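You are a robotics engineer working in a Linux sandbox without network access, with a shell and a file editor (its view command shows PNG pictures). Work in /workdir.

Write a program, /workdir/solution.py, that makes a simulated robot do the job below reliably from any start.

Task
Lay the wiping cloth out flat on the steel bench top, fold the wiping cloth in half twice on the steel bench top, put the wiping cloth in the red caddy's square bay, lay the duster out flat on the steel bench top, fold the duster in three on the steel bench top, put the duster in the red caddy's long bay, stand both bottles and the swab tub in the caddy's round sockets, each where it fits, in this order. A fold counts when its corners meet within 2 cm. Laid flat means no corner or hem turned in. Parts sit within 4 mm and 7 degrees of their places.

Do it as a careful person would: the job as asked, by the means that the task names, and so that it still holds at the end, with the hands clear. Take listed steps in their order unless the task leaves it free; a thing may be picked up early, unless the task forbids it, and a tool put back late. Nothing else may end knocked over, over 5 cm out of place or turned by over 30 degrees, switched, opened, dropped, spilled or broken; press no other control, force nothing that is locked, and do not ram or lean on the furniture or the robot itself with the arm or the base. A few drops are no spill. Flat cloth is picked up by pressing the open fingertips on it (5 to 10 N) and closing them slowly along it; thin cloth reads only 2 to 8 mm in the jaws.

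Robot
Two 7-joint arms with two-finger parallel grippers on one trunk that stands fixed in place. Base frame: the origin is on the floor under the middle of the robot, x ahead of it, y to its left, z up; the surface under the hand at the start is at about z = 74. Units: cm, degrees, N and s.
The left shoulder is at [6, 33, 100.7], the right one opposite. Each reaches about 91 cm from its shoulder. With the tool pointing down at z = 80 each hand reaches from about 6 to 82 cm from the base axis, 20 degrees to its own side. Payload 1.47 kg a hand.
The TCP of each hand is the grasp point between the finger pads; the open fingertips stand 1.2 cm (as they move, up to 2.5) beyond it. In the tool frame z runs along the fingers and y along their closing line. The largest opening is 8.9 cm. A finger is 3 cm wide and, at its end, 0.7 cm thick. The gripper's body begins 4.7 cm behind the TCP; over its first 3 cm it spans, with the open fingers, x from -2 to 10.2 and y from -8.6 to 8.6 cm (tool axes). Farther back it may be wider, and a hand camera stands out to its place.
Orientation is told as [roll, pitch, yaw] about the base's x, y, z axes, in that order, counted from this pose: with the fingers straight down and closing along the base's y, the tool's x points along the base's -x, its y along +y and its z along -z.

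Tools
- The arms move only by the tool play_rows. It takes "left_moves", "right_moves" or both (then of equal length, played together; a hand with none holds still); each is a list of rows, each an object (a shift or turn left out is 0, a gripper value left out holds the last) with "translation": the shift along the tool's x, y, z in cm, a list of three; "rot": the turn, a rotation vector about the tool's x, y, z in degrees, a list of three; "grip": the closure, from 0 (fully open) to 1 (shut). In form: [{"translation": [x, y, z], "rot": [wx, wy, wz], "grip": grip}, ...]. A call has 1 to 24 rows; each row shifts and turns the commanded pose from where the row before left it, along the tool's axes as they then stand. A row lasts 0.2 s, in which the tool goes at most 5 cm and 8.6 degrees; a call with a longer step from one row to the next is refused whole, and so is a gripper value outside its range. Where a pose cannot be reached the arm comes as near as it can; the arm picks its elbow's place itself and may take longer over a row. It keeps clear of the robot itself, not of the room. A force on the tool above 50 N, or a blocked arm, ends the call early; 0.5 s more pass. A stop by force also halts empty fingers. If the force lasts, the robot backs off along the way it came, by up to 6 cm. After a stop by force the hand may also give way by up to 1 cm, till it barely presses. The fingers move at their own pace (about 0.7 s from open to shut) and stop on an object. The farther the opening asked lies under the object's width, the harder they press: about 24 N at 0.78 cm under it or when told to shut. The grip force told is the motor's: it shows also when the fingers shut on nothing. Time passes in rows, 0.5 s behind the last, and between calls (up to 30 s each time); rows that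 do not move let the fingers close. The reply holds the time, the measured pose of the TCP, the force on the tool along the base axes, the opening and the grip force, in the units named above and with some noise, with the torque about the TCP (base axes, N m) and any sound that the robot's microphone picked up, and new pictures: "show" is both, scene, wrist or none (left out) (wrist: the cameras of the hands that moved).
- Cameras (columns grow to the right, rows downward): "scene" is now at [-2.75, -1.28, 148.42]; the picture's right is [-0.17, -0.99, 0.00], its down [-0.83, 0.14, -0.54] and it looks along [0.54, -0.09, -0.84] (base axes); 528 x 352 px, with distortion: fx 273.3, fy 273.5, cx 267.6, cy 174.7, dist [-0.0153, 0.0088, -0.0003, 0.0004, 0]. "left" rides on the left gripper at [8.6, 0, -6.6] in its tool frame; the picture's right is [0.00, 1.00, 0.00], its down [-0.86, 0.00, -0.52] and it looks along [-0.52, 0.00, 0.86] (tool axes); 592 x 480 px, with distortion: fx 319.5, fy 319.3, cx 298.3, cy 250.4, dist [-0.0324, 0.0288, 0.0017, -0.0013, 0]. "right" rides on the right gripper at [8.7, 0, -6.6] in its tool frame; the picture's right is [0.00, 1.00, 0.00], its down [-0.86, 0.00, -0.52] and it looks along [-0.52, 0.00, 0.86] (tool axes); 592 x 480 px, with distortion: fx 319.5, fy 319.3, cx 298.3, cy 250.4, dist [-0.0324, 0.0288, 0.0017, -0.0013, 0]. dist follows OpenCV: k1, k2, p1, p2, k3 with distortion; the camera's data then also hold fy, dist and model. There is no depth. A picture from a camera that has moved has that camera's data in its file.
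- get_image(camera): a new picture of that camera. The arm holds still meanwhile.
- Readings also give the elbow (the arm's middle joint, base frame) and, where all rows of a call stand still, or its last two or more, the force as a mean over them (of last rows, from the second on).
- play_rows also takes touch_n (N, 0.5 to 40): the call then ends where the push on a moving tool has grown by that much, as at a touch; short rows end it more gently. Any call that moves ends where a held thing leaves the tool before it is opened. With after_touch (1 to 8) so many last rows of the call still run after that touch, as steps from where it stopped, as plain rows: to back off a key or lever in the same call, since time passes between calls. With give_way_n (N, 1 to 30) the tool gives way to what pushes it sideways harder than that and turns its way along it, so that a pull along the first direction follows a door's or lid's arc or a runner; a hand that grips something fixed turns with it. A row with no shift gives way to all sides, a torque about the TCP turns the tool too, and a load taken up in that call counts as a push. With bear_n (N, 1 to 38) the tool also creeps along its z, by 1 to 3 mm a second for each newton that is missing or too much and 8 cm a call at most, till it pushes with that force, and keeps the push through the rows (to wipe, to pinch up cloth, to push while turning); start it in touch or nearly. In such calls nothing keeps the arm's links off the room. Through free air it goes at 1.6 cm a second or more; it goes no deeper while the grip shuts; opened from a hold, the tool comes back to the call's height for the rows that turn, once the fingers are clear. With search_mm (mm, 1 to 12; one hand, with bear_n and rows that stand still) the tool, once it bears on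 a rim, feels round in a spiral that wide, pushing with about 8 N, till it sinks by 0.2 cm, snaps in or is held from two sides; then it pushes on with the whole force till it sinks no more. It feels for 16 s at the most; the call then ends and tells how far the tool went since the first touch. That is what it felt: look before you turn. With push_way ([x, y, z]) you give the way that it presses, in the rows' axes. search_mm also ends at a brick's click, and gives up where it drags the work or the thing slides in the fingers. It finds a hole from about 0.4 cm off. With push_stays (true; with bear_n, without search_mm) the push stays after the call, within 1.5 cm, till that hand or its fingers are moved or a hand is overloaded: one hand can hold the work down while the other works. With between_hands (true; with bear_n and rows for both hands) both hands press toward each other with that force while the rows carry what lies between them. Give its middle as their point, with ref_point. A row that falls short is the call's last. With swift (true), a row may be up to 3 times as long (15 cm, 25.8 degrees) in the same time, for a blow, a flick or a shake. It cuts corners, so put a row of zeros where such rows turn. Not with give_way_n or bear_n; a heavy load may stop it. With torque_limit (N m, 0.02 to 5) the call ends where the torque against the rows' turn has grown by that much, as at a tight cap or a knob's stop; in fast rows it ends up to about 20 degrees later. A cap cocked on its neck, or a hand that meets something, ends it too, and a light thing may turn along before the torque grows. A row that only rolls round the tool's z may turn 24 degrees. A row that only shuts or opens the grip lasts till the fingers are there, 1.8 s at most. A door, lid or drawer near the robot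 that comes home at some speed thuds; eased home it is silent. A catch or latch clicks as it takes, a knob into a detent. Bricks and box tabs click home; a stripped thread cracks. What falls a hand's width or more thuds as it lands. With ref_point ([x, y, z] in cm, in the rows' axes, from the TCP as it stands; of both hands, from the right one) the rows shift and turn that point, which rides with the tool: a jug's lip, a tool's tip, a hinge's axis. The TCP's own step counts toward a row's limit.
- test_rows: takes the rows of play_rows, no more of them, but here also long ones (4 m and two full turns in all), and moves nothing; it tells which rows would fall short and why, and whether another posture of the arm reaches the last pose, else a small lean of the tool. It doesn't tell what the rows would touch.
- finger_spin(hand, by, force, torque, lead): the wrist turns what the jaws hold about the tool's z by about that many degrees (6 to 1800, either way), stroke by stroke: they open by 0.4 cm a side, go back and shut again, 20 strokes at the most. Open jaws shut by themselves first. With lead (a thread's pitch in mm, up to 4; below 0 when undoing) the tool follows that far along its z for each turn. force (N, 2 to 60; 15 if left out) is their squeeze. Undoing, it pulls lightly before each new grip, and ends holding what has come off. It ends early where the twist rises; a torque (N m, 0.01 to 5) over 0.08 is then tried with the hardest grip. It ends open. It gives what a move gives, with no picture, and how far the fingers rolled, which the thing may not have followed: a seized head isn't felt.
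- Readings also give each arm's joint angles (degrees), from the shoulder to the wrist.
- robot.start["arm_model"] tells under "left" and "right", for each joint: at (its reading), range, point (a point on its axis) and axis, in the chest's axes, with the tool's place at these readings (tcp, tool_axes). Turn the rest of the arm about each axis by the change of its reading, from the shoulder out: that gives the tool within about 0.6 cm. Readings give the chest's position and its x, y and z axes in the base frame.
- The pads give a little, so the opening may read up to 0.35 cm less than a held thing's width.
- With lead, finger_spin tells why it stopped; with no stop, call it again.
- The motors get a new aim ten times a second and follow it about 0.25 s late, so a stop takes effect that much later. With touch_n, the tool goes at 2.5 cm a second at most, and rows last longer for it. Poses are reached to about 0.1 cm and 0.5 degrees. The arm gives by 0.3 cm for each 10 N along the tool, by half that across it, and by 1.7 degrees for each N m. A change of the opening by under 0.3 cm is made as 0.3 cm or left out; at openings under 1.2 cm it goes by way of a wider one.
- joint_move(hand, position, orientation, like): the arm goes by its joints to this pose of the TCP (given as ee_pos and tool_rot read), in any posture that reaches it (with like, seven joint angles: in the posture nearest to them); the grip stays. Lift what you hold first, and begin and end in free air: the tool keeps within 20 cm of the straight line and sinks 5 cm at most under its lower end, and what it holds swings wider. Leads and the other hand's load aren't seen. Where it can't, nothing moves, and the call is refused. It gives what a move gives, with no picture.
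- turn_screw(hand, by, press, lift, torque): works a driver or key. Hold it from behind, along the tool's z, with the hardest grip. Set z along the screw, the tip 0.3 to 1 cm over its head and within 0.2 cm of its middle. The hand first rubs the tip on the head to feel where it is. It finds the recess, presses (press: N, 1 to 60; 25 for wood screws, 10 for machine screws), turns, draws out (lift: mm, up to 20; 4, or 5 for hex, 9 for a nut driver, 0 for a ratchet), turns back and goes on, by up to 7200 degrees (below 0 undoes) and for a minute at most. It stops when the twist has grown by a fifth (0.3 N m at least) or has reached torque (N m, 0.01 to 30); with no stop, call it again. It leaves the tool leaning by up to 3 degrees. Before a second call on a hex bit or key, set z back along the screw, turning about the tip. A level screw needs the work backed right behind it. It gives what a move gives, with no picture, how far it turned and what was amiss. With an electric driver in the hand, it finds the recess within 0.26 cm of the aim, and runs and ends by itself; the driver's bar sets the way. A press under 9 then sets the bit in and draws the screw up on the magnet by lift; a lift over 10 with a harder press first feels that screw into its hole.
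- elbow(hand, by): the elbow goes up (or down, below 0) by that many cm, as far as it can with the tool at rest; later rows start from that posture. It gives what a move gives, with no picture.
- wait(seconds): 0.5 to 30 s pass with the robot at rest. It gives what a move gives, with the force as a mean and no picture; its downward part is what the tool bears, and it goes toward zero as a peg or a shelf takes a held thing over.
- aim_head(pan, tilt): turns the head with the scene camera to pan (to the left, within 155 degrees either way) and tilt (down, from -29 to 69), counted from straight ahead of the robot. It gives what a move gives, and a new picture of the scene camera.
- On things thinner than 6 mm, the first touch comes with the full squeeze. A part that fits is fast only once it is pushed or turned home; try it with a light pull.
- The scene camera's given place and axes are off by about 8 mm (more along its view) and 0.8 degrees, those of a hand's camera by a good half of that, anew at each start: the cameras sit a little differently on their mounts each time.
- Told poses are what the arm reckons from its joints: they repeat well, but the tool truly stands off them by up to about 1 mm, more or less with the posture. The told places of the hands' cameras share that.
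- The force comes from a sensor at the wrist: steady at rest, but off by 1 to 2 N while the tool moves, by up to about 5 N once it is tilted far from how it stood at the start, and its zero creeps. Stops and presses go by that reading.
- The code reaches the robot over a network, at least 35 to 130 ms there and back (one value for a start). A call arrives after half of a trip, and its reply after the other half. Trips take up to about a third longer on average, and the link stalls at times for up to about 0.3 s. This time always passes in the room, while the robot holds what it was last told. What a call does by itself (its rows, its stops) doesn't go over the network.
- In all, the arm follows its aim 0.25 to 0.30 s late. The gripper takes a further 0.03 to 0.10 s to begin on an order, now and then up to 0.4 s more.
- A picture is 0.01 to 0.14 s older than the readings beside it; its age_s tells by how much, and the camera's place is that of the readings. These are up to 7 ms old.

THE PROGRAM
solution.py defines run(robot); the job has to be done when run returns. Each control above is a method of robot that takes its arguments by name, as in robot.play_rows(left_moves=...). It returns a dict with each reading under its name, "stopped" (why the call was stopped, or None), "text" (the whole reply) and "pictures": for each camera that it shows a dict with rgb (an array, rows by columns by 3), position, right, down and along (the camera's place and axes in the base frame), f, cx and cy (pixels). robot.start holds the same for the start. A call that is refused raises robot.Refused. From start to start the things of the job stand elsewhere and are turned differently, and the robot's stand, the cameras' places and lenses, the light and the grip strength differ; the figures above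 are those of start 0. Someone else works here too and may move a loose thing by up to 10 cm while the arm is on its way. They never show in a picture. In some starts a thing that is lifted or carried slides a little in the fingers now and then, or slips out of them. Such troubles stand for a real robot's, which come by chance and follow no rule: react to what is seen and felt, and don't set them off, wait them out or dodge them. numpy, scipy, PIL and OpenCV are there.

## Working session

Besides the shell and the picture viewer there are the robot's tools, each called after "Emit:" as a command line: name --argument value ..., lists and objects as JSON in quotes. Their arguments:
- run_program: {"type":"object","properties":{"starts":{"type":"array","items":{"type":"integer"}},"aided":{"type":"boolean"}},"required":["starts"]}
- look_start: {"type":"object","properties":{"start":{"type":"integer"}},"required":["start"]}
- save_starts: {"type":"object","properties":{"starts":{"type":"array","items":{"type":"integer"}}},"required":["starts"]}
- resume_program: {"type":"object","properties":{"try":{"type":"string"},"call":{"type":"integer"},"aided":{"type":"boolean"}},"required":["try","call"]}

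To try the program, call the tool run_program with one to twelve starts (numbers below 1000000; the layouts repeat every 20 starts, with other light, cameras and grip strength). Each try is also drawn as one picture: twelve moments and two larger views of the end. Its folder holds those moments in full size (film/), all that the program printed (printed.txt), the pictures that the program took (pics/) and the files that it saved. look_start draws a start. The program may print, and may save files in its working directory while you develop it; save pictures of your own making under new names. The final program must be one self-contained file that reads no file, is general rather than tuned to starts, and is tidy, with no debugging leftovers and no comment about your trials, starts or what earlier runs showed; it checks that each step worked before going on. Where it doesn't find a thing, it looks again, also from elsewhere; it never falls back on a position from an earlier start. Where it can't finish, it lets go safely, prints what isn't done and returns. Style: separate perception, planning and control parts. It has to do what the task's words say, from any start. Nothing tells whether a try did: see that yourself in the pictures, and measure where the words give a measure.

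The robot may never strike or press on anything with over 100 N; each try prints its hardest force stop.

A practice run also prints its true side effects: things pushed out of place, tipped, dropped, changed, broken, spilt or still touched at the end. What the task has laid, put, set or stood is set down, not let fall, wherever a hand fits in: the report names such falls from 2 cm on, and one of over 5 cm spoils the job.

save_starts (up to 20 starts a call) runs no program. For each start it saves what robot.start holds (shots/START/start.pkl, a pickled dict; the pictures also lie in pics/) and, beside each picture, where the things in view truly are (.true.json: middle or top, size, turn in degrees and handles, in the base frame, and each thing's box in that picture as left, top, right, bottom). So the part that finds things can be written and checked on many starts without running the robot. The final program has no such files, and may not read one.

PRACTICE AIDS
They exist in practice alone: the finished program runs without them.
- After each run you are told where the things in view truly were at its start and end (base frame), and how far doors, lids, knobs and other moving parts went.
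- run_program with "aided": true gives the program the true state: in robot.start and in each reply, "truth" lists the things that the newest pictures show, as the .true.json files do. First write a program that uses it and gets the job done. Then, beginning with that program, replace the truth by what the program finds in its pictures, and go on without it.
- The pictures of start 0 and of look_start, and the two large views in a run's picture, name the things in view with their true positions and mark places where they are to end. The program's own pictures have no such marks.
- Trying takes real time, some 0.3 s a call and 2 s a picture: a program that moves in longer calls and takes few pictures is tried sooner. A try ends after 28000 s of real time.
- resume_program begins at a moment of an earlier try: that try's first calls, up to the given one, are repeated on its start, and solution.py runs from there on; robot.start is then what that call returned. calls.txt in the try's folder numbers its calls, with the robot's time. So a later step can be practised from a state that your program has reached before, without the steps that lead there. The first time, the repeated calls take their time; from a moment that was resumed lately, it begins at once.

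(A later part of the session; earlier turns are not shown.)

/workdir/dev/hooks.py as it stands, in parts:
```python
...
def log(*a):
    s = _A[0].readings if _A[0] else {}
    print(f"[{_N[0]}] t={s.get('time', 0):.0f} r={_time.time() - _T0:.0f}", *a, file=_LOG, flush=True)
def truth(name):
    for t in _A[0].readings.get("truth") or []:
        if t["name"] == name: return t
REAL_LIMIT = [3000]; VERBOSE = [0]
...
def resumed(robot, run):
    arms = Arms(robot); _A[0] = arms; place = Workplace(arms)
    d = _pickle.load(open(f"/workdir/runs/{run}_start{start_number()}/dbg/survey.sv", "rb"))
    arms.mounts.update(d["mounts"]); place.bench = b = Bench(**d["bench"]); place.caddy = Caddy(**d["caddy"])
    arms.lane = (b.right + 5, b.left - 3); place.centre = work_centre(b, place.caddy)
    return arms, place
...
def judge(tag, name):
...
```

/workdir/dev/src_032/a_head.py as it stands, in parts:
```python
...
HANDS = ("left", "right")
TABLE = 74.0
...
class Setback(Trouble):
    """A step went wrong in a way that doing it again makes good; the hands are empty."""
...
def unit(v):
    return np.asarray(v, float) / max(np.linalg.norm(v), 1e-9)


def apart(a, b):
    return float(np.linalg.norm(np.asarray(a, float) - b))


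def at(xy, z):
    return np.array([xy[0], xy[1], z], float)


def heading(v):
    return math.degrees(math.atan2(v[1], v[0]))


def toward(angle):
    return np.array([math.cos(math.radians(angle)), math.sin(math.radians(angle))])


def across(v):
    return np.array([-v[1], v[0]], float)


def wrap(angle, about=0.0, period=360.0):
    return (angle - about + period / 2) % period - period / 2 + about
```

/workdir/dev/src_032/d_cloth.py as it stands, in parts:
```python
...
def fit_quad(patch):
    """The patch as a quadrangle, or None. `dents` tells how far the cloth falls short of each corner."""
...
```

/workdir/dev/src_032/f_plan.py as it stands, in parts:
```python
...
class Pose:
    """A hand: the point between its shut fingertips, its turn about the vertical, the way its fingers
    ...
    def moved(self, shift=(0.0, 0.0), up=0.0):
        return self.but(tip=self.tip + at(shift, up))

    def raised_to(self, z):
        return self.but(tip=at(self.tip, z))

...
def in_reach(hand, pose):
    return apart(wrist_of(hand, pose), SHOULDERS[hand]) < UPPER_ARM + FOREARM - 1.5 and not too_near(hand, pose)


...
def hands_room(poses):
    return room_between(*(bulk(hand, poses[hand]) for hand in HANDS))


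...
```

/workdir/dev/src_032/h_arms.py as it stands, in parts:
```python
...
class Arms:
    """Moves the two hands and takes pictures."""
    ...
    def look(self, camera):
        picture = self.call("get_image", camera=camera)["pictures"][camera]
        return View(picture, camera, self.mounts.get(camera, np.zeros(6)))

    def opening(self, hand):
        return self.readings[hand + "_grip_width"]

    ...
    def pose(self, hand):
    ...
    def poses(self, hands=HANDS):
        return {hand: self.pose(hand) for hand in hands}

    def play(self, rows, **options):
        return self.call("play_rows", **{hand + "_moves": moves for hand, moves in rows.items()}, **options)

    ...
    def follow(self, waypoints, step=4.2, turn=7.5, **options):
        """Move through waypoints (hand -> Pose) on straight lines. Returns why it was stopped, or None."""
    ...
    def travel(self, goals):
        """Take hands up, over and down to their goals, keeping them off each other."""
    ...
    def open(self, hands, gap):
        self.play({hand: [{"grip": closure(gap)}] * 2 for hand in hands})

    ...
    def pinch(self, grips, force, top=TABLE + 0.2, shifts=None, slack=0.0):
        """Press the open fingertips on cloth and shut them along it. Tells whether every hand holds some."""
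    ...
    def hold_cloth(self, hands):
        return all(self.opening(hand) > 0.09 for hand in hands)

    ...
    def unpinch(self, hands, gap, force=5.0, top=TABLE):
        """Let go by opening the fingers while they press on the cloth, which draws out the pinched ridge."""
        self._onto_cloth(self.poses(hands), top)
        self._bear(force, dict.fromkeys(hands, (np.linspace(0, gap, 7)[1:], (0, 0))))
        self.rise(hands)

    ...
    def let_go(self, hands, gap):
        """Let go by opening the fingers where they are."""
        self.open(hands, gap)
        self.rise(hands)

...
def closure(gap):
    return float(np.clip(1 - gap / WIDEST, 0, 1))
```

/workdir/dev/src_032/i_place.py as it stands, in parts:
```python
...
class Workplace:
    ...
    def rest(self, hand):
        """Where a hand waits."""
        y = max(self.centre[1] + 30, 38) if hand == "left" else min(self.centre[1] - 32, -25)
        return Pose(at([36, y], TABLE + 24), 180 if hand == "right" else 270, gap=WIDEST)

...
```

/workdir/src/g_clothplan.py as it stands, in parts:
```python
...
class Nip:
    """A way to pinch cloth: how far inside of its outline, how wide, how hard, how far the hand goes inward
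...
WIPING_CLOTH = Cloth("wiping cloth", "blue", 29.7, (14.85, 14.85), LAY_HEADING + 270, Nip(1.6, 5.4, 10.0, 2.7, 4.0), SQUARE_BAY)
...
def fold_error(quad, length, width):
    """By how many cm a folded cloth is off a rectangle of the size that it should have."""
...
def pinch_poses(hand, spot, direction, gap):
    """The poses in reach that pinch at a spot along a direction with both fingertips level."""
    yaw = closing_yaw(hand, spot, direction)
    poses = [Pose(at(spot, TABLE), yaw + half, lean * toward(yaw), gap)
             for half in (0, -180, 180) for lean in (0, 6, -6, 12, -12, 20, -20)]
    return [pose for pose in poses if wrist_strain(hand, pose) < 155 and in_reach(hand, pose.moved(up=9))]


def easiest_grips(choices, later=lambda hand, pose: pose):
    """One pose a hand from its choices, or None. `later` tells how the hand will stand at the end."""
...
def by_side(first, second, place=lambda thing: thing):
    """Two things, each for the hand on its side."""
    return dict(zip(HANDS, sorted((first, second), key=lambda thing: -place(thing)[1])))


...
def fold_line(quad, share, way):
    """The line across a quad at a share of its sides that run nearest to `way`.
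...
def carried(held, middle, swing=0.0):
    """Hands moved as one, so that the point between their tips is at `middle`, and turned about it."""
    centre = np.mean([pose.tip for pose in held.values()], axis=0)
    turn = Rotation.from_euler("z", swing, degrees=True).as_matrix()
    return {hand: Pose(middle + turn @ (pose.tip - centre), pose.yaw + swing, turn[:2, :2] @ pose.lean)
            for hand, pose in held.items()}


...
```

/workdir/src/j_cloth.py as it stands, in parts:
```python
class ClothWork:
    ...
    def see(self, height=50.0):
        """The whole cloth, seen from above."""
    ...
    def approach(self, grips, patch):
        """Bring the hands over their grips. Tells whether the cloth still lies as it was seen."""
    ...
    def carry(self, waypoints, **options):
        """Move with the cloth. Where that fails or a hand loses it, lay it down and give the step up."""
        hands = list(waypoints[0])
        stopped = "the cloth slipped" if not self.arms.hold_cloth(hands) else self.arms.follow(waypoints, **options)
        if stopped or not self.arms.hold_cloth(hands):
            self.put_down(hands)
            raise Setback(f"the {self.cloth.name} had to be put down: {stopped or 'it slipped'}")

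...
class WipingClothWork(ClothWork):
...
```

```bash
cd /workdir; cat src/d_cloth.py src/i_place.py; cat dev/n7.py; cat dev/hooks.py; cat dev/build.sh
```

```text
@dataclass
class Tip:
    """A point that stands out of a cloth's outline. `quality` tells how much it looks like a bare corner."""
    place: np.ndarray
    inward: np.ndarray
    index: int
    quality: float


@dataclass
class Patch:
    """A cloth as seen from above. The outline runs anticlockwise in even steps."""
    outline: np.ndarray
    area: float
    middle: np.ndarray
    whole: bool
    grid: Grid
    inside: np.ndarray
    creases: np.ndarray
    view: View

    def roughness(self, places):
        """The share of these places that shows a hem, fold or wrinkle."""
        return float(np.mean(self.grid.read(self.creases, places) > 0.09))

    def inner_places(self, depth):
        """Places on the cloth at least so far from its outline, or as far as there are any."""
        return self.grid.places(np.argwhere(self.inside > min(depth, 0.8 * self.inside.max()))[:, ::-1])

    def box(self):
        """Middle, direction of the longer side, length and width of the tightest rectangle."""
        middle, size, turn = cv2.minAreaRect(self.outline.astype(np.float32))
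        return np.array(middle), toward(turn if size[0] > size[1] else turn + 90), max(size), min(size)


OUTLINE_STEP = 0.15


def find_patch(view, colour, area, height=0.2):
    """The largest patch of a colour over an area (a Bench), or None."""
    grid = Grid(np.array([area.near, area.right]) - 4, np.array([area.far, area.left]) + 4, OUTLINE_STEP)
    mask, clear, shade = view.from_above([view.coloured(colour), view.clear, np.log(view.bright + 10)],
                                         grid, TABLE + height)
    mask = (cv2.GaussianBlur(mask, (0, 0), 0.8) > 0.5).astype(np.uint8)
    contours = cv2.findContours(cv2.morphologyEx(mask, cv2.MORPH_CLOSE, disc(2)),
                                cv2.RETR_EXTERNAL, cv2.CHAIN_APPROX_NONE)[0]
    contour = max(contours, key=cv2.contourArea, default=None)
    if contour is None or cv2.contourArea(contour) * grid.cell ** 2 < 45:
        return None
    inside = cv2.drawContours(np.zeros_like(mask), [contour], 0, 1, -1)
    depth = cv2.distanceTransform(inside, cv2.DIST_L2, 3)
    outline = even_outline(grid.places(contour[:, 0]))
    shade = cv2.GaussianBlur(shade, (0, 0), 1.3)
    creases = np.hypot(*np.gradient(shade)) / grid.cell * 0.5 * (depth > 4)
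    return Patch(outline=outline, area=float(cv2.contourArea(outline.astype(np.float32))),
                 middle=grid.places(np.argwhere(inside).mean(0)[::-1]),
                 whole=bool(clear[cv2.dilate(inside, disc(2)) > 0].min() > 0.5),
                 grid=grid, inside=depth * grid.cell, creases=creases, view=view)


def even_outline(points):
    """A closed line through the middles of a patch's outer cells, moved out onto its border and evenly spaced."""
    if cv2.contourArea(points.astype(np.float32), oriented=True) < 0:
        points = points[::-1]
    points = (np.roll(points, 1, 0) + 2 * points + np.roll(points, -1, 0)) / 4
    along = np.roll(points, -2, 0) - np.roll(points, 2, 0)
    points = points + 0.45 * OUTLINE_STEP * along[:, ::-1] * [1, -1] / np.maximum(np.hypot(*along.T), 1e-6)[:, None]
    return resampled(points)


def resampled(points, count=None):
    """Evenly spaced points on a closed line: so many, or else OUTLINE_STEP apart."""
    closed = np.vstack([points, points[:1]])
    length = np.concatenate([[0], np.cumsum(np.hypot(*np.diff(closed, axis=0).T))])
    stops = np.linspace(0, length[-1], count or round(length[-1] / OUTLINE_STEP), endpoint=False)
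    return np.column_stack([np.interp(stops, length, closed[:, i]) for i in (0, 1)])


def fit_line(points):
    """A point on the best line, its direction from the first point to the last, and the points' scatter."""
    middle = points.mean(0)
    _, spread, axes = np.linalg.svd(points - middle, full_matrices=False)
    return middle, axes[0] * np.sign(axes[0] @ (points[-1] - points[0]) + 1e-9), spread[1] / math.sqrt(len(points))


def crossing(first, second):
    (p, u), (q, v) = first[:2], second[:2]
    slant = across(u) @ v
    return p + u * (across(q - p) @ v) / slant if abs(slant) > 0.05 else (p + q) / 2


def find_tips(patch):
    """The points that stand out of the outline, best first."""
    line, count = patch.outline, len(patch.outline)
    reach = round(2.2 / OUTLINE_STEP)
    before, after = np.roll(line, reach, 0) - line, np.roll(line, -reach, 0) - line
    opening = np.degrees(np.arctan2(after[:, 0] * before[:, 1] - after[:, 1] * before[:, 0],
                                    (after * before).sum(1))) % 360
    tips = []
    for i in np.argsort(opening):
        if opening[i] > 150:
            break
        if opening[i] > opening[np.arange(i - reach, i + reach + 1) % count].min():
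            continue
        arms = [fit_line(line[(i + way * np.arange(4, 27)) % count]) for way in (1, -1)]
        inward = unit(after[i] / apart(after[i], 0) + before[i] / apart(before[i], 0))
        angle = math.degrees(math.acos(np.clip(arms[0][1] @ arms[1][1], -1, 1)))
        blunt = apart(crossing(*arms), line[i])
        fan = np.array([line[i] + r * toward(heading(inward) + a) for r in np.arange(1.2, 5.5, 0.3)
                        for a in np.linspace(-0.35, 0.35, 9) * min(angle, 100)])
        corner_like = math.exp(-((angle - 88) / 28) ** 2 - (blunt / 0.9) ** 2 - ((arms[0][2] + arms[1][2]) / 0.22) ** 2)
        quality = corner_like * (1 - 0.6 * min(1.0, 2.5 * patch.roughness(fan))) + 0.002 * (150 - opening[i])
        tips.append(Tip(line[i], inward, int(i), quality))
    return sorted(tips, key=lambda tip: -tip.quality)


@dataclass
class Quad:
    """Four straight sides fitted to an outline; the corners run anticlockwise."""
    corners: np.ndarray
    dents: np.ndarray
    waviness: float

    @property
    def sides(self):
        return np.hypot(*(np.roll(self.corners, -1, 0) - self.corners).T)

    @property
    def middle(self):
        return self.corners.mean(0)

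    @property
    def skew(self):
        return abs(apart(self.corners[0], self.corners[2]) - apart(self.corners[1], self.corners[3]))


def fit_quad(patch):
    """The patch as a quadrangle, or None. `dents` tells how far the cloth falls short of each corner."""
    middle, along, length, width = patch.box()
    if patch.area < 0.75 * length * width:
        return None
    corners = middle + (np.array([[1, 1], [-1, 1], [-1, -1], [1, -1]]) * [length / 2, width / 2]) @ [along, across(along)]
    for band in (3.0, 1.2):
        lines, waviness = [], 0.0
        for a, b in zip(corners, np.roll(corners, -1, 0)):
            share = (patch.outline - a) @ (b - a) / apart(a, b) ** 2
            near = np.abs((patch.outline - a) @ across(unit(b - a))) < band
            points = patch.outline[near & (share > 0.17) & (share < 0.83)]
            if len(points) < 0.4 * apart(a, b) / OUTLINE_STEP:
                return None
            lines.append(fit_line(points))
            waviness = max(waviness, np.abs((points - lines[-1][0]) @ across(lines[-1][1])).max())
        corners = np.array([crossing(lines[k - 1], lines[k]) for k in range(4)])
    dents = np.array([max(0.0, ((patch.outline - corner) @ unit(corners.mean(0) - corner)).min()) for corner in corners])
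    return Quad(corners, dents, float(waviness))


def quad_tips(patch, quad):
    """The tips of a cloth that lies almost open."""
    tips = []
    for k, (corner, dent) in enumerate(zip(quad.corners, quad.dents)):
        arms = [unit(quad.corners[(k + way) % 4] - corner) for way in (1, -1)]
        inward = unit(arms[0] + arms[1])
        place = corner + max(dent - 0.2, 0) * inward
        fan = [place + r * toward(heading(inward) + a) for r in np.arange(1.2, 5.5, 0.3) for a in range(-30, 31, 10)]
        quality = math.exp(-dent / 2.5 - 4 * abs(arms[0] @ arms[1])) * (1 - 0.6 * min(1.0, 2.5 * patch.roughness(fan)))
        tips.append(Tip(place, inward, int(np.hypot(*(patch.outline - place).T).argmin()), quality))
    return tips


def lies_as_seen(patch, view, colour, spot):
    """Whether a close view of a spot agrees with the patch."""
    along = np.roll(patch.outline, -6, 0) - np.roll(patch.outline, 6, 0)
    inward = along[:, ::-1] * [-1, 1] / np.maximum(np.hypot(*along.T), 1e-6)[:, None]
    near = np.hypot(*(patch.outline - spot).T) < 12
    mask, agreed = view.coloured(colour), []
    for depth in (1.3, -2.0):
        places = (patch.outline + depth * inward)[near]
        places = places[(patch.grid.read(patch.inside, places) > 0.8) == (depth > 0)]
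        points = np.column_stack([places, np.full(len(places), TABLE + 0.3)])
        agreed += list(((view.read(mask, points) > 0) == (depth > 0))[view.read(view.clear, points)])
    return len(agreed) < 20 or np.mean(agreed) > 0.8


# ================================================================ the job

class Workplace:
    """Knows the bench, the caddy, where the containers stand and the free part of the bench top."""

    def __init__(self, arms):
        self.arms = arms
        self.bench = self.caddy = self.centre = None
        self.containers = {}

    def survey(self):
        """Find the bench and the caddy, and set the hands' cameras right by views of the caddy from several sides."""
        arms = self.arms
        out_of_sight = {"left": np.array([32.0, 45.0, 106.0]), "right": np.array([35.0, -40.0, 106.0])}
        arms.move({hand: Pose(tip, middle_yaw(hand, tip) + np.clip(arms.pose(hand).yaw - middle_yaw(hand, tip), -150, 150))
                   for hand, tip in out_of_sight.items()})
        scene, rough, bench = self.overview()
        arms.lane = (bench.right + 5, bench.left - 3)
        views = []
        for shift, yaw, height, lean in (((0, 4), 70, 36, 0), ((8, 0), 180, 28, 0), ((12, 0), 180, 34, 25),
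                                         ((0, 4), 180, 36, 0), ((0, 2), 290, 36, 0)):
            arms.travel({"right": Pose(at(rough.middle + shift, TABLE + height), yaw, np.array([lean, 0.0]), WIDEST)})
            views.append(arms.look("right"))
        arms.travel({"right": Pose(at([32, rough.middle[1] - 5], TABLE + 34), 180)})
        for yaw in (180, 270):
            arms.travel({"left": Pose(at(rough.middle + [2, 30], TABLE + 34), yaw, np.array([0.0, -20.0]), WIDEST)})
            views.append(arms.look("left"))
        self.caddy, mounts = fit_caddy(views, rough, HANDS)
        arms.mounts.update({**mounts, **fit_mount(scene, self.caddy)})
        dx, dy = self.caddy.middle - rough.middle
        self.bench = Bench(bench.near + dx, bench.far + dx, bench.right + dy, bench.left + dy)
        self.centre = work_centre(self.bench, self.caddy)
        for container in CONTAINERS:
            seen = list(filter(None, (find_standing(view, container, self.bench) for view in views)))
            agreed = [one.foot for one, other in itertools.permutations(seen, 2) if one.agrees(other)]
            if agreed:
                self.containers[container] = np.median(agreed, axis=0)

    def overview(self):
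        """A view from the head, and the caddy and the bench roughly as it shows them."""
        for aim in (None, (-12, 57), (-25, 52), (0, 50), (-12, 64)):
            if aim:
                self.arms.call("aim_head", pan=aim[0], tilt=aim[1])
            scene = self.arms.look("scene")
            rough = rough_caddy(scene)
            if rough is not None:
                with contextlib.suppress(Trouble):
                    return scene, rough, find_bench(scene, rough)
        raise Trouble("the caddy and the bench are not in view")

    def rest(self, hand):
        """Where a hand waits."""
        y = max(self.centre[1] + 30, 38) if hand == "left" else min(self.centre[1] - 32, -25)
        return Pose(at([36, y], TABLE + 24), 180 if hand == "right" else 270, gap=WIDEST)

    def search(self, container):
        """Look from one place after another until two views agree on how a container stands or lies."""
        sightings = []
        for shift, lean in (((14, 8), 28), ((14, -8), 28), ((14, 22), 28), ((24, 8), 40), ((24, -8), 40), ((2, 0), 10),
                            ((4, 16), 10), ((4, 32), 10), ((20, 30), 35), ((4, -14), 10)):
            pose = Pose(at(self.caddy.middle + shift, TABLE + 30), 180, np.array([lean, 0.0]), WIDEST)
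            self.arms.travel({"left": self.rest("left"), "right": pose})
            view = self.arms.look("right")
            new = list(filter(None, (find(view, container, self.bench) for find in (find_standing, find_lying))))
            for sighting in new:
                if any(map(sighting.agrees, sightings)):
                    return sighting
            sightings += new
        raise Trouble(f"the {container.name} is not found")

    def free_spots(self):
        """Places near the middle of the bench top with nothing about them."""
        scene = self.arms.look("scene")
        spots = [self.centre + [dx, dy] for dy in (-10, -2, 6) for dx in (4, -4, 12)]
        return [spot for spot in spots if not shows_cloth(scene, spot, 9) and self.caddy.gap(spot)[0] > 10
                and all(apart(spot, other) > 13 for other in self.containers.values())]

    def caddy_has_moved(self):
        return caddy_has_moved(self.arms.look("scene"), self.caddy)

    def look_at_caddy(self):
        """Find the caddy anew, as it may have been moved."""
        for height, yaw in ((42, 180), (48, 150), (48, 210)):
            self.arms.travel({"left": self.rest("left"), "right": view_pose("right", self.caddy.middle, yaw, height)})
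            view = self.arms.look("right")
            for guess in (self.caddy, rough_caddy(view)):
                if guess is not None:
                    with contextlib.suppress(Trouble):
                        self.caddy = fit_caddy([view], replace(guess, half=self.caddy.half))[0]
                        return
        raise Trouble("the caddy is not in view")

    def socket(self, container):
        """The middle of the floor of a container's socket: by its rim from close by, or else by the caddy's outline."""
        for _ in range(2):
            near = self.caddy.place(container.socket)
            self.arms.travel({"left": self.rest("left"), "right": Pose(at(near - [4, 0], TRAVEL_HEIGHT), 180, gap=WIDEST)})
            view = self.arms.look("right")
            seen = find_socket(view, container, near, 0.8)
            if seen is not None and apart(seen, near) < 0.6 and not caddy_has_moved(view, self.caddy):
                return at(seen, CADDY_FLOOR)
            self.look_at_caddy()
        return at(self.caddy.place(container.socket), CADDY_FLOOR)
REAL_LIMIT[0] = 400
def snap(arms, cam, name):
    cv2.imwrite(f"dbg/{name}.png", arms.look(cam).rgb[..., ::-1].astype(np.uint8))
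def main(robot):
    arms, place = resumed(robot, "033")
    w = WipingClothWork(arms, place, WIPING_CLOTH); w.whereabouts = place.centre
    patch = w.see(44.0); quad = fit_quad(patch)
    first, second, way, length = fold_line(quad, 0.5, toward(200)); nip = Nip(2.0, 4.5, 12.0)
    grips = line_grips(first, second, nip); v = unit(grips["left"].xy - grips["right"].xy)
    look = Pose(at(grips["left"].xy + 8 * v, TABLE + 6), grips["left"].yaw, -35 * v, 8.9)
    arms.travel({"left": look, "right": grips["right"].raised_to(TABLE + 9)})
    snap(arms, "left", "a0")
    arms.pinch({"right": grips["right"]}, nip.force, TABLE + 0.5); snap(arms, "left", "a1"); judge("", "wiping cloth")
    for k, z in enumerate((3.5, 5.5, 7.5, 10)):
        arms.follow([{"right": arms.pose("right").raised_to(TABLE + z)}], step=0.7); snap(arms, "left", f"a{k + 2}"); log(truth("wiping cloth"))


# ---- dev hooks
import time as _time, pickle as _pickle, os as _os, traceback as _tb
np.set_printoptions(precision=1, suppress=True, linewidth=200)
_LOG = open("log.txt", "w"); _T0 = _time.time(); _N = [0]; _A = [None]; _os.makedirs("dbg", exist_ok=True)
def log(*a):
    s = _A[0].readings if _A[0] else {}
    print(f"[{_N[0]}] t={s.get('time', 0):.0f} r={_time.time() - _T0:.0f}", *a, file=_LOG, flush=True)
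def truth(name):
    for t in _A[0].readings.get("truth") or []:
        if t["name"] == name: return t
REAL_LIMIT = [3000]; VERBOSE = [0]
_call = Arms.call
def _logged(self, tool, **k):
    if _time.time() - _T0 > REAL_LIMIT[0] + (150 if self.deadline == math.inf else 0): log("WATCHDOG"); raise OutOfTime("watchdog")
    _before = self.readings["time"]
    _A[0] = self; rep = _call(self, tool, **k); _N[0] += 1
    for cam, pic in rep.get("pictures", {}).items(): self.last_picture = pic
    extra = [l for l in rep["text"].split("\n") if not l.startswith(("left_", "right_", "time", "chest", "head")) and "joints allow" not in l]
    extra = [l for l in extra if not l.startswith(("hardest press", "stops so far"))]
    if tool == "joint_move" and (VERBOSE[0] or np.abs(np.array(k["like"]) - rep[k["hand"] + "_joint angles"]).max() > 30): log("joint_move", k["hand"], np.array(k["like"]), np.array(rep[k["hand"] + "_joint angles"]), f"{rep['time'] - _before:.1f}s out {self.elbow_out(k['hand']):.1f}")
    if "touch_n" in k and "as much as was asked;" in str(rep.get("stopped")): return rep
    if extra and tool not in ("get_image", "wait") and "bear_n" not in k: log("   !", " | ".join(extra)[:260])
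    elif rep.get("stopped"): log("   ! stopped", rep["stopped"])
    return rep
Arms.call = _logged
def _after(cls, name, report):
    f = getattr(cls, name)
    def g(self, *a, **k):
        r = f(self, *a, **k); report(self, r, *a, **k); return r
    setattr(cls, name, g)
def _before(cls, name, report=None):
    f = getattr(cls, name)
    def g(self, *a, **k):
        log(">", name, *(report(self, *a, **k) if report else ())); return f(self, *a, **k)
    setattr(cls, name, g)
def _tinit(self, *a): Exception.__init__(self, *a); log("RAISE", type(self).__name__, *a)
Trouble.__init__ = _tinit
def state(tag, hands=HANDS):
    a = _A[0]
    log(tag, *[f"| {h[0]} tip {a.pose(h).tip} yaw {a.pose(h).yaw:.0f} F {a.force(h)} w {a.opening(h)}" for h in hands])
_after(Arms, "follow", lambda s, r, wp, *a, **k: r and "touch_n" not in k and state("   follow: " + str(r)[:60] + " goal " + str({h: (p.tip, round(p.yaw)) for h, p in wp[-1].items()}), list(wp[0])))
_after(Arms, "pinch", lambda s, r, grips, *a, **k: log("pinched", a[:1], [s.opening(h) for h in grips]))
_after(Arms, "tauten", lambda s, r, *a: log(f"taut {r:.1f}", s.opening("left"), s.opening("right")))
_after(Arms, "feel_down", lambda s, r, hand, z, *a: log(f"felt {r - z:.2f} over the lowest", s.opening(hand)))
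def corner_errors(t, q):
    C = np.array(t["own_corners"]); return np.array([np.hypot(*(q.corners - c[:2]).T).min() for c in C]), C[:, 2] - 74
_LAST = {}
def _seen(self, p, *a, **k):
    t = truth(self.cloth.name) or {}; q = fit_quad(p)
    log("SEE", self.cloth.colour, f"area {p.area / self.cloth.side ** 2:.2f}", "open", t.get("lies_open"), "top", t.get("top_z"),
        f"sides {q.sides} dents {q.dents} wav {q.waviness:.1f} skew {q.skew:.1f}" if q else "", f"short {corner_errors(t, q)[0]}" if q and t and t.get("lies_open", 0) > .88 else "")
    _pickle.dump(dict(pic=self.arms.last_picture, cam=p.view.camera, mount=self.arms.mounts.get(p.view.camera), truth=t, colour=self.cloth.colour, bench=vars(self.place.bench)), open(f"dbg/{_N[0]:04d}.pkl", "wb"))
    _LAST.update(p=p, t=t, n=_N[0]); show()
_after(ClothWork, "see", _seen); _after(ClothWork, "see_from_right", _seen)
def show(marks=()):
    p, t = _LAST["p"], _LAST["t"]
    cv2.imwrite(f"dbg/{_LAST['n']:04d}.png", draw_patch(p, t.get("own_corners"), marks=marks, text=f"{_os.getcwd().split('start')[-1]}:{_LAST['n']} {t.get('lies_open')}"))
def _approached(self, r, grips, patch):
    show([g.xy for g in grips.values()])
    if not r: log("MOVED")
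_after(ClothWork, "approach", _approached)
_after(Workplace, "survey", lambda s, r: _pickle.dump(dict(mounts=s.arms.mounts, bench=vars(s.bench), caddy=vars(s.caddy), containers={c.name: xy for c, xy in s.containers.items()}), open("dbg/survey.sv", "wb")))
_after(Workplace, "caddy_has_moved", lambda s, r: r and log("CADDY MOVED", truth("caddy")))
_after(Workplace, "search", lambda s, r, c: log("searched", c.name[:3], r, truth(c.name)))
_after(ContainerWork, "is_seated", lambda s, r, c: log("SEATED" if r else "NOT SEATED", c.name[:3]))
_fold_error = fold_error
def fold_error(quad, length, width):
    r = _fold_error(quad, length, width); judge(f"{r:.2f}", "duster" if width < 10 else "wiping cloth"); return r
_after(ClothWork, "is_in_bay", lambda s, r, p: log("IN BAY" if r else "NOT IN BAY", s.place.caddy.beyond(s.cloth.bay, p.outline).max(0)))
_after(ClothWork, "lay_flat", lambda s, r: log("FLAT", s.cloth.colour, _LAST["t"] and (_LAST["t"].get("lies_open"), *corner_errors(_LAST["t"], r[1]))))
for _n in ("shake_loose", "put_down", "push", "fetch", "lay_in_bay", "nudge_into_bay"): _before(ClothWork, _n)
_before(ClothWork, "smooth", lambda s, p, strokes, poses: [f"{k.need:.1f}" for k in strokes.values()])
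_before(ClothWork, "spread", lambda s, plan: (plan.nip.inset, "flip" * bool(plan.flip)))
for _n in ("transfer", "put_back", "stand_up"): _before(ContainerWork, _n, lambda s, c, *a: (c.name[:3],))
_before(Arms, "empty_hands"); _before(Workplace, "look_at_caddy")
_fc = find_standing
def find_standing(view, container, bench, near=None):
    r = _fc(view, container, bench, near); t = truth(container.name)
    if _A[0] and _N[0] > 30 and np.allclose(_A[0].last_picture["position"], view.told_place):
        if r is None or t and apart(r.foot, t["centre"][:2]) > 0.4 or near is not None and apart(r.foot, near[:2]) > 0.7: log("  find", container.name[:3], r and r.foot, "expected", near, "true", t and (t["centre"], t["tilt"]))
        _pickle.dump(dict(pic=_A[0].last_picture, cam=view.camera, mount=_A[0].mounts.get(view.camera), truth=t, name=container.name, bench=vars(bench), near=near), open(f"dbg/c{_N[0]:04d}.pk", "wb"))
    return r
def guarded(f, *a, **k):
    try: return f(*a, **k)
    except Trouble as e: pass
    except OutOfTime: raise
    except Exception: log(_tb.format_exc())
def start_number():
    import re; return int(re.search(r"start(\d+)", _os.getcwd()).group(1))
def resumed(robot, run):
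    arms = Arms(robot); _A[0] = arms; place = Workplace(arms)
    d = _pickle.load(open(f"/workdir/runs/{run}_start{start_number()}/dbg/survey.sv", "rb"))
    arms.mounts.update(d["mounts"]); place.bench = b = Bench(**d["bench"]); place.caddy = Caddy(**d["caddy"])
    arms.lane = (b.right + 5, b.left - 3); place.centre = work_centre(b, place.caddy)
    return arms, place
whole_job = run
def run(robot):
    global _T0; _T0 = _time.time()
    try: guarded(main, robot)
    except OutOfTime: pass
    log("END")
def judge(tag, name):
    t = truth(name)
    if not t: return log("JUDGE", tag)
    C = np.array(t["own_corners"]); D = np.linalg.norm(C[:, None] - C[None], axis=2)
    if name == "duster":
        k = 0 if D[0, 1] > D[0, 3] else 1; C = np.roll(C, -k, 0); u = unit((C[1] - C[0] + C[2] - C[3])[:2]); v = across(u)
        log("JUDGE", tag, f"len {D[k, (k + 1) % 4]:.1f} {D[(k + 2) % 4, (k + 3) % 4]:.1f} across", np.abs([(C[3] - C[0])[:2] @ v, (C[2] - C[1])[:2] @ v]), "along", np.array([(C[3] - C[0])[:2] @ u, (C[2] - C[1])[:2] @ u]), "z", C[:, 2] - 74)
    else: log("JUDGE", tag, "pairs", np.array([D[0, 1], D[2, 3], D[0, 3], D[1, 2], D[0, 2], D[1, 3]]), "z", C[:, 2] - 74)
#!/bin/bash
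cd /workdir; cat src/*.py dev/draw.py dev/hooks.py dev/$1.py > solution.py; python3 -m py_compile solution.py
```

```bash
cd /workdir; cp -r src dev/src_034; diff dev/src_032/g_clothplan.py src/g_clothplan.py; diff dev/src_032/j_cloth.py src/j_cloth.py; cat dev/n6.py; cat dev/layers.py; cat dev/mockh.py | head -40
```

```text
16c16
<     """A square cloth, its size when folded, and the nip that then takes it by an edge."""
---
>     """A square cloth, its size when folded, where the edge then faces by which it is carried, and the nip for that."""
20a21
>     edge: float
25,26c26,28
< WIPING_CLOTH = Cloth("wiping cloth", "blue", 29.7, (14.85, 14.85), Nip(1.0, 4.0, 8.0, 2.0, 6.0), SQUARE_BAY)
< DUSTER = Cloth("duster", "yellow", 26.9, (26.9, 9.0), Nip(1.0, 4.0, 8.0, 2.0, 6.0), LONG_BAY)
---
> LAY_HEADING = 20.0
> WIPING_CLOTH = Cloth("wiping cloth", "blue", 29.7, (14.85, 14.85), LAY_HEADING + 270, Nip(1.6, 5.4, 10.0, 2.7, 4.0), SQUARE_BAY)
> DUSTER = Cloth("duster", "yellow", 26.9, (26.9, 9.0), LAY_HEADING + 180, Nip(1.6, 5.4, 10.0, 2.7, 4.0), LONG_BAY)
29,30c31
<               2: (Nip(2.5, 4.6, 17.0), Nip(2.5, 5.0, 20.0), Nip(2.2, 5.4, 24.0), Nip(2.8, 5.0, 22.0))}
< LAY_HEADING = 20.0
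---
>               2: (Nip(2.5, 4.6, 14.0), Nip(2.5, 4.6, 18.0), Nip(2.2, 5.0, 22.0), Nip(2.8, 4.6, 22.0))}
237,258c238,244
<     """Grips on the near edge of a folded cloth, the way out over that edge, and the length that hangs from them.
< 
<     A wide edge is taken by both hands, a narrow one by the right hand."""
<     nip, target, way = cloth.lip, caddy.place(cloth.bay.middle), toward(caddy.turn + 180)
<     first, second, out, length = fold_line(quad, 1.0, toward(LAY_HEADING + 180))
<     line, edge = unit(second - first), (first + second) / 2
<     spots = by_side(first + 2.5 * line, second - 2.5 * line) if cloth.folded[1] > 13 else {"right": edge}
<     hang, swing = length - nip.inset - nip.gap / 2, wrap(heading(way) - heading(out))
< 
<     def there(hand, pose, along=0.0, up=0.0):
<         side = (pose.xy - edge) @ across(out)
<         return Pose(at(target + along * way + side * across(way), TABLE + up), pose.yaw + swing,
<                     apart(pose.lean, 0) * toward(heading(pose.lean) + swing))
< 
<     def reaching(hand, poses):
<         highest = [there(hand, pose, -length / 2, hang + 4) for pose in poses]
<         lacking = [apart(within_reach(hand, pose).lean, pose.lean) for pose in highest]
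<         return [pose for pose, lean in zip(poses, lacking) if lean <= min(lacking) + 3]
< 
<     grips = easiest_grips({hand: reaching(hand, [pose.but(lean=pose.lean - nip.tilt * out) for pose in
<                                                  pinch_poses(hand, spot - nip.inset * out, out, nip.gap)])
<                            for hand, spot in spots.items()}, there)
---
>     """The right hand's grip on an edge of a folded cloth, the way out over that edge, and the length that will hang."""
>     nip, target = cloth.lip, caddy.place(cloth.bay.middle)
>     first, second, out, length = fold_line(quad, 1.0, toward(cloth.edge))
>     swing = wrap(caddy.turn + 180 - heading(out))
>     poses = [pose.but(lean=pose.lean - nip.tilt * out)
>              for pose in pinch_poses("right", (first + second) / 2 - nip.inset * out, out, nip.gap)]
>     grips = easiest_grips({"right": poses}, lambda hand, pose: Pose(at(target, TABLE), pose.yaw + swing))
261c247
<     return grips, out, hang
---
>     return grips, out, length - nip.inset - nip.gap / 2
REAL_LIMIT[0] = 1400
MODE = {}
_pinch = Arms.pinch
def staged(self, grips, force, top=TABLE + 0.2, shifts=None, slack=0.0):
    if len(grips) == 2 and abs(top - TABLE - 0.5) < 0.01:
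        if MODE["pre"] == "full":
            _pinch(self, {"right": grips["right"]}, force, top)
            _pinch(self, {"left": grips["left"]}, force, top)
            log("pinched", "(both)", [self.opening(h) for h in HANDS]); return True
        self._onto_cloth({"right": grips["right"]}, top)
        self._bear(force, {"right": (np.linspace(grips["right"].gap, 3.0, 4)[1:], (0, 0))})
        self._onto_cloth({"left": grips["left"]}, top)
        onto = self._onto_cloth; self._onto_cloth = lambda *a: None
        try: return _pinch(self, {"left": grips["left"], "right": grips["right"].but(gap=3.0)}, force, top)
        finally: del self._onto_cloth
    return _pinch(self, grips, force, top, shifts, slack)
Arms.pinch = staged
def halve(self, patch, quad, way, layers):
    middle, now, length, gap = self.take_by_line(patch, quad, 0.5, way, layers)
    swing = wrap(heading(way) - heading(now))
    swing, way = (swing, way) if abs(swing) > 12 else (0.0, now)
    held, hang = self.arms.poses(), (length - gap) / 2
    top = np.mean([p.tip[2] for p in held.values()]); held = {h: p.raised_to(top) for h, p in held.items()}
    lean = MODE["lean"] * (layers == 2)
    start = self.place.centre - way * (hang / 2 + 5 - gap / 4)
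    path = [(0, hang + 2.5, 0)] * 6 + [(0.7, hang + 1.2, 0), (2.5, hang - 0.5, .1), (hang + 3, 1.2 + 0.3 * layers, 1), (hang + 5, 0.5 + 0.3 * layers, 1)]
    self.carry([carried(held, at(middle, TABLE + hang + 2.5))], step=1.6)
    self.carry([carried(held, at(start, TABLE + hang + 2.5), swing)], step=1.5, turn=3)
    self.carry([{h: p.but(lean=p.lean - k * lean * way) for h, p in carried(held, at(start + way * along, TABLE + z), swing).items()} for along, z, k in path], step=1.2)
    if lean:
        self.arms.open(HANDS, 2.0)
        self.arms.follow([{h: p.moved(3.0 * way, up=3.0) for h, p in self.arms.poses().items()}], step=1.0); self.arms.rise(HANDS)
    else: self.arms.let_go(HANDS, 3.5)
    self.whereabouts = self.place.centre
WipingClothWork.halve = halve
def probe(w, patch, facing):
    arms = w.arms; quad = fit_quad(patch); k = int(np.argmax((quad.corners - quad.middle) @ toward(facing)))
    corner, inward = quad.corners[k], unit(quad.middle - quad.corners[k]); corner = corner + quad.dents[k] * inward * 0.5
    g = easiest_grips({"left": pinch_poses("left", corner, inward, 0.0)})
    if not g: return
    g = g["left"]; arms.travel({"left": g.moved(-4 * inward, up=2.5).but(gap=6.0), "right": w.place.rest("right")})
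    cv2.imwrite(f"dbg/close{_N[0]}.png", arms.look("left").rgb[..., ::-1].astype(np.uint8)); zs = []
    for d in (-2.5, 0.5, 1.5, 5.0):
        arms.follow([{"left": arms.pose("left").raised_to(TABLE + 2.6).but(gap=0.0)}, {"left": g.moved(d * inward, up=2.6)}, {"left": g.moved(d * inward, up=0.7)}], step=2.0)
        arms.play({"left": [{}] * 7}, bear_n=5.0); zs.append((round(float(arms.pose("left").tip[2] - TABLE), 2), float(arms.force("left")[2])))
    arms.rise(["left"]); log("PROBE", zs, "corner", corner, "inward", heading(inward))
def apex_plan(quad, cloth, caddy):
    nip = cloth.lip; k = int(np.argmax((quad.corners - quad.middle) @ toward(cloth.edge)))
    out = unit(quad.corners[k] - quad.middle); spot = quad.corners[k] - (nip.inset + quad.dents[k] * 0.5) * out
    swing = wrap(caddy.turn + 225 - heading(out))
    grips = easiest_grips({"right": [p.but(lean=p.lean - nip.tilt * out) for p in pinch_poses("right", spot, out, nip.gap)]}, lambda h, p: Pose(at(caddy.middle, TABLE), p.yaw + swing))
    return grips, out, 21.0 - nip.inset - nip.gap / 2
def carry_over(w, patch, apex, lay, into_bay):
    arms, place, nip = w.arms, w.place, w.cloth.lip
    grips, out, hang = (apex_plan if apex else plan_stow)(fit_quad(patch), w.cloth, place.caddy)
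    if not w.approach(grips, patch): return
    if not arms.pinch(grips, nip.force, TABLE + 0.7, dict.fromkeys(grips, -nip.shift * out)): return arms.let_go(list(grips), 3.0)
    held = arms.poses(grips); way = toward(place.caddy.turn + (225 if apex else 180)) if into_bay else toward(lay)
    middle, swing = held["right"].xy, wrap(heading(way) - heading(out))
    if not into_bay: path = drawing_path(place.centre + way * (hang - (10.5 if apex else 7.4)), way, hang, 4.0, TABLE + 0.3); w.whereabouts = place.centre
    else:
        w.whereabouts = m = place.caddy.place(w.cloth.bay.middle); path = path_into_bay(place.caddy, w.cloth, hang)
        if apex:
            start, end = m - way * 13.5, m + way * (hang - 10.5 + 0.3)
            path = [at(start - 1.5 * way, RIM + hang + 3.0), at(start, RIM + hang - 0.8), at(end - 2.5 * way, CADDY_FLOOR + 2.0), at(end, CADDY_FLOOR + 1.0)]
    w.carry([carried(held, at(middle - 0.3 * hang * out, TABLE + 0.6 * hang)), carried(held, at(middle - 0.7 * hang * out, path[0][2]))], step=1.5)
    w.carry([carried(held, path[0], swing)], step=2.0, turn=4)
    w.carry([carried(held, point, swing) for point in path[:1] * 4 + path[1:]], step=1.2)
    arms.let_go(list(grips), 3.0)
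WAYS = [(False, Nip(0.5, 3.4, 9.0, 1.7, 6.0)), (False, Nip(1.6, 5.4, 10.0, 2.7, 4.0)), (True, Nip(1.6, 5.6, 10.0, 2.8, 4.0))]
def practise(w, patch, ways):
    for k, (apex, lip) in enumerate(ways):
        last = k == len(ways) - 1
        if k < 2: guarded(probe, w, patch, 65)
        w.cloth = replace(w.cloth, lip=lip, edge=245 if apex else 290); log("LIP", "apex" if apex else "edge", lip.gap, "bay" if last else "bench")
        carry_over(w, patch, apex, w.cloth.edge, last)
        patch = w.see(44.0); quad = fit_quad(patch); err = fold_error(quad, *w.cloth.folded)
        if last: w.is_in_bay(patch)
        if quad is None or err > 4.5: raise Setback("spoilt")
def main(robot):
    n = start_number() % 12
    arms = Arms(robot); _A[0] = arms; place = Workplace(arms); place.survey()
    ContainerWork(arms, place).clear_the_way()
    w, other = WipingClothWork(arms, place, WIPING_CLOTH), DusterWork(arms, place, DUSTER)
    other.move_aside()
    MODE.update(pre=("full", "part")[n % 2], lean=(0.0, 30.0)[n // 2 % 2]); log("MODE", MODE)
    ways = [WAYS[(n + k) % 3] for k in range(2 + n // 6)]
    for _ in range(2):
        try: return practise(w, w.fold(*w.lay_flat()), ways)
        except Setback:
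            if arms.readings["time"] > 300: return
import sys,re; exec(open('/workdir/dev/off.py').read())
# layers.py run: true corners in the lay frame, for each JUDGE of the blue
for run in sys.argv[1:]:
  for d in sorted(glob.glob(f'/workdir/runs/{run}_start*')):
    L=open(d+'/log.txt').read().split('\n'); last=''
    for l in L:
        if 'pinched' in l: last=l.split('pinched')[1]
        if 'LIP' in l: last=''
        m=re.match(r'\[(\d+)\].*JUDGE ([\d.]+) pairs',l)
        if not m: continue
        n=int(m[1])
        try: p,t=load(f'{d}/dbg/{n:04d}.pkl')
        except Exception as e: continue
        q=fit_quad(p); C=np.array(t['own_corners'])
        if q is None: continue
        s=max((unit(q.corners[(k+1)%4]-q.corners[k]+q.corners[(k+2)%4]-q.corners[(k+3)%4]) for k in range(4)),key=lambda w:w@toward(20)); 
        u=s; v=across(u); rel=lambda x:np.array([(x[:2]-q.middle)@u,(x[:2]-q.middle)@v])
        half=p.area/29.7**2>.38
        if half:
            o=sorted(range(4),key=lambda i:(rel(C[i])[0]>0,C[i,2]))
        else: o=np.argsort(C[:,2])
        print(d.split('/')[-1][:3],d.split('start')[-1],n,'H' if half else 'Q',m[2],' '.join(f"{i}:({rel(C[i])[0]:5.1f},{rel(C[i])[1]:5.1f},{C[i,2]-74:.1f})" for i in o),last)
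import os,sys
exec(open('/workdir/dev/mock.py').read().split("if __name__")[0])
os.makedirs('/tmp/mk_start3',exist_ok=True); os.chdir('/tmp/mk_start3')
exec(open('/workdir/dev/hooks.py').read()); exec(open(f'/workdir/dev/{sys.argv[1]}.py').read())
L=lambda s,n:load(f'/workdir/runs/029_start{s}/dbg/{n:04d}.pkl')[0]
def script(w,seq):
    it=iter(seq)
    def see(*k):
        p=next(it); w.arms.look('left'); _seen(w,p); return p
    w.see=see; w.see_from_right=lambda p:p; return w
exec(open(sys.argv[2]).read() if len(sys.argv)>2 else '')
```

```bash
cd /workdir; cp dev/src_032/g_clothplan.py src/g_clothplan.py
cat > dev/tent.py <<'E'
def snap(arms, cam, name):
    cv2.imwrite(f"dbg/{name}.png", arms.look(cam).rgb[..., ::-1].astype(np.uint8))
def squeeze(self, hands):
    self.play({hand: [{"grip": closure(gap)} for gap in np.linspace(self.opening(hand), 0, 6)[1:]] + [{"grip": 1.0}] * 3 for hand in hands})
    return self.hold_cloth(hands)
Arms.squeeze = squeeze
TENT = dict(lift=7.5, slope=21.0, depth=2.0, inset=2.8)
def take_by_tent(self, patch, quad, way):
    arms = self.arms
    for nip in (Nip(2.0, 4.5, 12.0), Nip(2.2, 4.6, 16.0), Nip(2.4, 4.8, 20.0)):
        first, second, way, length = fold_line(quad, 0.5, way)
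        ends = by_side(first, second); line = unit(ends["left"] - ends["right"])
        grips = easiest_grips({"right": pinch_poses("right", ends["right"] + nip.inset * line, across(line), nip.gap),
                               "left": pinch_poses("left", ends["left"] - TENT["inset"] * line, across(line), nip.gap)})
        log("GRIPS", {h: (round(p.yaw), p.lean @ line) for h, p in grips.items()})
        if self.approach(grips, patch):
            arms.pinch({"right": grips["right"]}, nip.force, TABLE + 0.5)
            if 0.27 < arms.opening("right") < 0.8:
                reach, a, d = apart(grips["left"].xy, grips["right"].xy), math.radians(TENT["slope"]), TENT["depth"]
                right = arms.pose("right").raised_to(TABLE + TENT["lift"])
                top = right.tip + [0, 0, 1.2]
                left = Pose(top + at(line * (reach * math.cos(a) - d * math.sin(a)), -reach * math.sin(a) - d * math.cos(a)),
                            grips["left"].yaw, grips["left"].lean - TENT["slope"] * line, 5.5)
                log("room", hands_room({"left": left, "right": right}), in_reach("left", left))
                arms.follow([{"left": left.moved(2.5 * line, up=6.5), "right": right}], step=0.8)
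                arms.follow([{"left": left}], step=2.0)
                SNAP("b0"); arms.squeeze(["left"]); SNAP("b1")
                log("pinched", "(tent)", [arms.opening(h) for h in HANDS])
                level = Pose(top + at(line * reach, -d), left.yaw, grips["left"].lean)
                arms.follow([{"left": level}], step=1.0); SNAP("b2"); judge("level", "wiping cloth")
                return (first + second) / 2, way, length
            arms.unpinch(["right"], nip.gap + 1.0, nip.force)
        patch = self.see(); quad = fit_quad(patch)
        if quad is None: break
    raise Setback("no tent")
SNAP = lambda name: None
def halve2(self, patch, quad, way):
    middle, now, length = take_by_tent(self, patch, quad, way); gap = 3.6
    swing = wrap(heading(way) - heading(now))
    swing, way = (swing, way) if abs(swing) > 12 else (0.0, now)
    held, hang = self.arms.poses(), (length - gap) / 2
    middle = np.mean([p.xy for p in held.values()], axis=0)
    flat = {h: p.raised_to(held["right"].tip[2]) for h, p in held.items()}
    start = self.place.centre - way * (hang / 2 + 5 - gap / 4)
    path = [(0, hang + 2.5, held)] * 6 + [(0.7, hang + 1.2, held), (2.5, hang - 0.5, held), (hang + 3, 1.8, flat), (hang + 5, 1.1, flat)]
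    self.carry([carried(held, at(middle, TABLE + hang + 2.5))], step=1.6); SNAP("b3"); judge("hang", "wiping cloth")
    self.carry([carried(held, at(start, TABLE + hang + 2.5), swing)], step=1.5, turn=3)
    self.carry([carried(g, at(start + way * along, TABLE + z), swing) for along, z, g in path], step=1.2); SNAP("b4"); judge("down", "wiping cloth")
    self.left_at = self.arms.poses()
    self.arms.let_go(HANDS, 3.5)
    self.whereabouts = self.place.centre
E
cat > dev/n8_main.py <<'E'
REAL_LIMIT[0] = 600
def side(w, name):
    arms = w.arms; v = toward(110); spot = np.mean([p.xy for p in w.left_at.values()], axis=0) + 3 * toward(20)
    arms.travel({"left": Pose(at(spot + 13 * v, TABLE + 5), 290, -40 * v, 8.9), "right": w.place.rest("right")}); snap(arms, "left", name)
def main(robot):
    global SNAP
    arms, place = resumed(robot, "033")
    SNAP = lambda name: (snap(arms, "left", name + "l"), snap(arms, "scene", name + "s"))
    w = WipingClothWork(arms, place, WIPING_CLOTH); w.whereabouts = place.centre
    patch = w.see(44.0)
    halve2(w, patch, fit_quad(patch), toward(200)); side(w, "c0")
    patch = w.see(44.0); quad = fit_quad(patch); fold_error(quad, 14.85, 14.85); log(truth("wiping cloth"), w.left_at, quad.corners)
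E
cat dev/tent.py dev/n8_main.py > dev/n8.py; bash dev/build.sh n8
```

```text
(no output)
```

Emit:
resume_program --try "033_start40" --call 102 --aided true

```text
start 40: the program ran to its end; ended at 260 s after 38 calls; force stops 0; side effects: none; picture: runs/035_start40/film.png
truly, at the start (base frame, cm): wiping cloth middle [32.4, 20.4, 75.8], its own corners [[28.6, 28.5, 74.2], [30.3, 18.9, 74.1], [39.1, 6.9, 74.1], [39.1, 27.9, 74.1]], 34% lying open; steel bench top top [56.0, -10.0, 74.0], turned -90.0 degrees; red caddy's square bay top [34.4, -37.9, 74.4], turned -90.0 degrees; duster middle [56.7, 19.1, 75.8], its own corners [[55.7, 29.6, 74.5], [56.5, 20.4, 74.1], [58.2, 7.1, 74.1], [54.9, 22.5, 77.9]], 24% lying open; red caddy's long bay top [40.5, -54.0, 74.4], turned -90.0 degrees; degreaser bottle middle [67.1, -54.5, 79.8], turned -174.0 degrees; swab tub middle [69.4, -25.1, 77.8], turned 173.0 degrees; primer bottle middle [79.9, -36.2, 79.0], turned -106.0 degrees; caddy middle [40.5, -44.5, 75.5], turned -90.0 degrees
truly, at the end (base frame, cm): wiping cloth middle [40.1, 4.0, 74.4], its own corners [[41.4, 13.6, 74.1], [42.5, 13.4, 74.3], [42.5, 13.7, 74.7], [41.9, 13.5, 74.7]], 27% lying open; steel bench top top [56.0, -10.0, 74.0], turned -90.0 degrees; red caddy's square bay top [34.4, -37.9, 74.4], turned -90.0 degrees; duster middle [57.8, 39.7, 75.0], its own corners [[55.0, 53.3, 75.0], [55.5, 43.6, 74.1], [63.7, 24.4, 75.0], [54.3, 40.4, 77.9]], 40% lying open; red caddy's long bay top [40.5, -54.0, 74.4], turned -90.0 degrees; degreaser bottle middle [67.1, -54.5, 79.8], turned -174.0 degrees; swab tub middle [69.4, -25.1, 77.8], turned 173.0 degrees; primer bottle middle [79.9, -36.2, 79.0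], turned -106.0 degrees; caddy middle [40.5, -44.5, 75.5], turned -90.0 degrees
```

```bash
cd /workdir; cat runs/035_start40/log.txt; cat > dev/sheet.py <<'E'
import sys
from PIL import Image
d,cols=sys.argv[1],int(sys.argv[2]); names=sys.argv[3:]
ims=[]
for n in names:
    im=Image.open(f'/workdir/runs/{d}/dbg/{n}.png')
    if im.size[0]==528: im=im.crop((110,40,370,250)).resize((592,480),Image.LANCZOS)
    ims.append(im.resize((592,480)))
m=Image.new('RGB',(592*cols,480*((len(ims)+cols-1)//cols)))
for i,im in enumerate(ims): m.paste(im,((i%cols)*592,(i//cols)*480))
m.save('/workdir/pics/m.png')
E
python3 dev/sheet.py 035_start40 3 b0l b1l b2l b3l b4l c0
```

```text
[2] t=201 r=2 SEE blue area 0.52 open 0.52 top 75.5 sides [30.  15.2 29.9 15.4] dents [0.5 0.1 0.  0.2] wav 0.1 skew 0.1 
[2] t=201 r=2 GRIPS {'right': (110, np.float64(0.0)), 'left': (290, np.float64(-11.999999999999998))}
[10] t=220 r=45 pinched (12.0,) [0.4]
[10] t=220 r=45 room 7.4340881106699825 True
[17] t=233 r=151 pinched (tent) [0.44, 0.4]
[20] t=235 r=164 JUDGE level pairs [ 0.6  0.9 15.7 16.1 16.4 15.5] z [0.3 0.1 0.4 0.2]
[23] t=237 r=179 JUDGE hang pairs [0.7 1.2 0.9 1.1 1.5 1.1] z [4.1 3.6 3.6 4.6]
[28] t=246 r=261 JUDGE down pairs [1.  0.6 0.6 0.6 1.2 0.7] z [0.1 0.3 0.7 0.6]
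[38] t=260 r=290 SEE blue area 0.26 open 0.27 top 75.5 sides [14.9 15.2 15.7 15.3] dents [0.3 0.  0.3 0.6] wav 0.1 skew 0.3 
[38] t=260 r=290 JUDGE 0.99 pairs [1.1 0.6 0.8 0.5 1.3 0.7] z [0.1 0.3 0.7 0.7]
[38] t=260 r=290 {'name': 'wiping cloth', 'centre': [40.1, 4.0, 74.4], 'corners': [[50.5, 1.7, 75.4], [42.5, 13.7, 74.7], [30.2, 5.9, 75.5], [38.0, -6.5, 75.1]], 'top_z': 75.5, 'own_corners': [[41.4, 13.6, 74.1], [42.5, 13.4, 74.3], [42.5, 13.7, 74.7], [41.9, 13.5, 74.7]], 'lies_open': 0.27} {'left': Pose(tip=array([35.3,  5.3, 75.4]), yaw=289.5107751911478, lean=array([  4.2, -11.6]), gap=None), 'right': Pose(tip=array([38.8, -4.4, 75.2]), yaw=109.69956366480721, lean=array([0.4, 0.3]), gap=None)} [[29.6  5.5]
 [37.9 -6.8]
 [50.9  1.2]
 [42.1 14.2]]
[38] t=260 r=290 END
```

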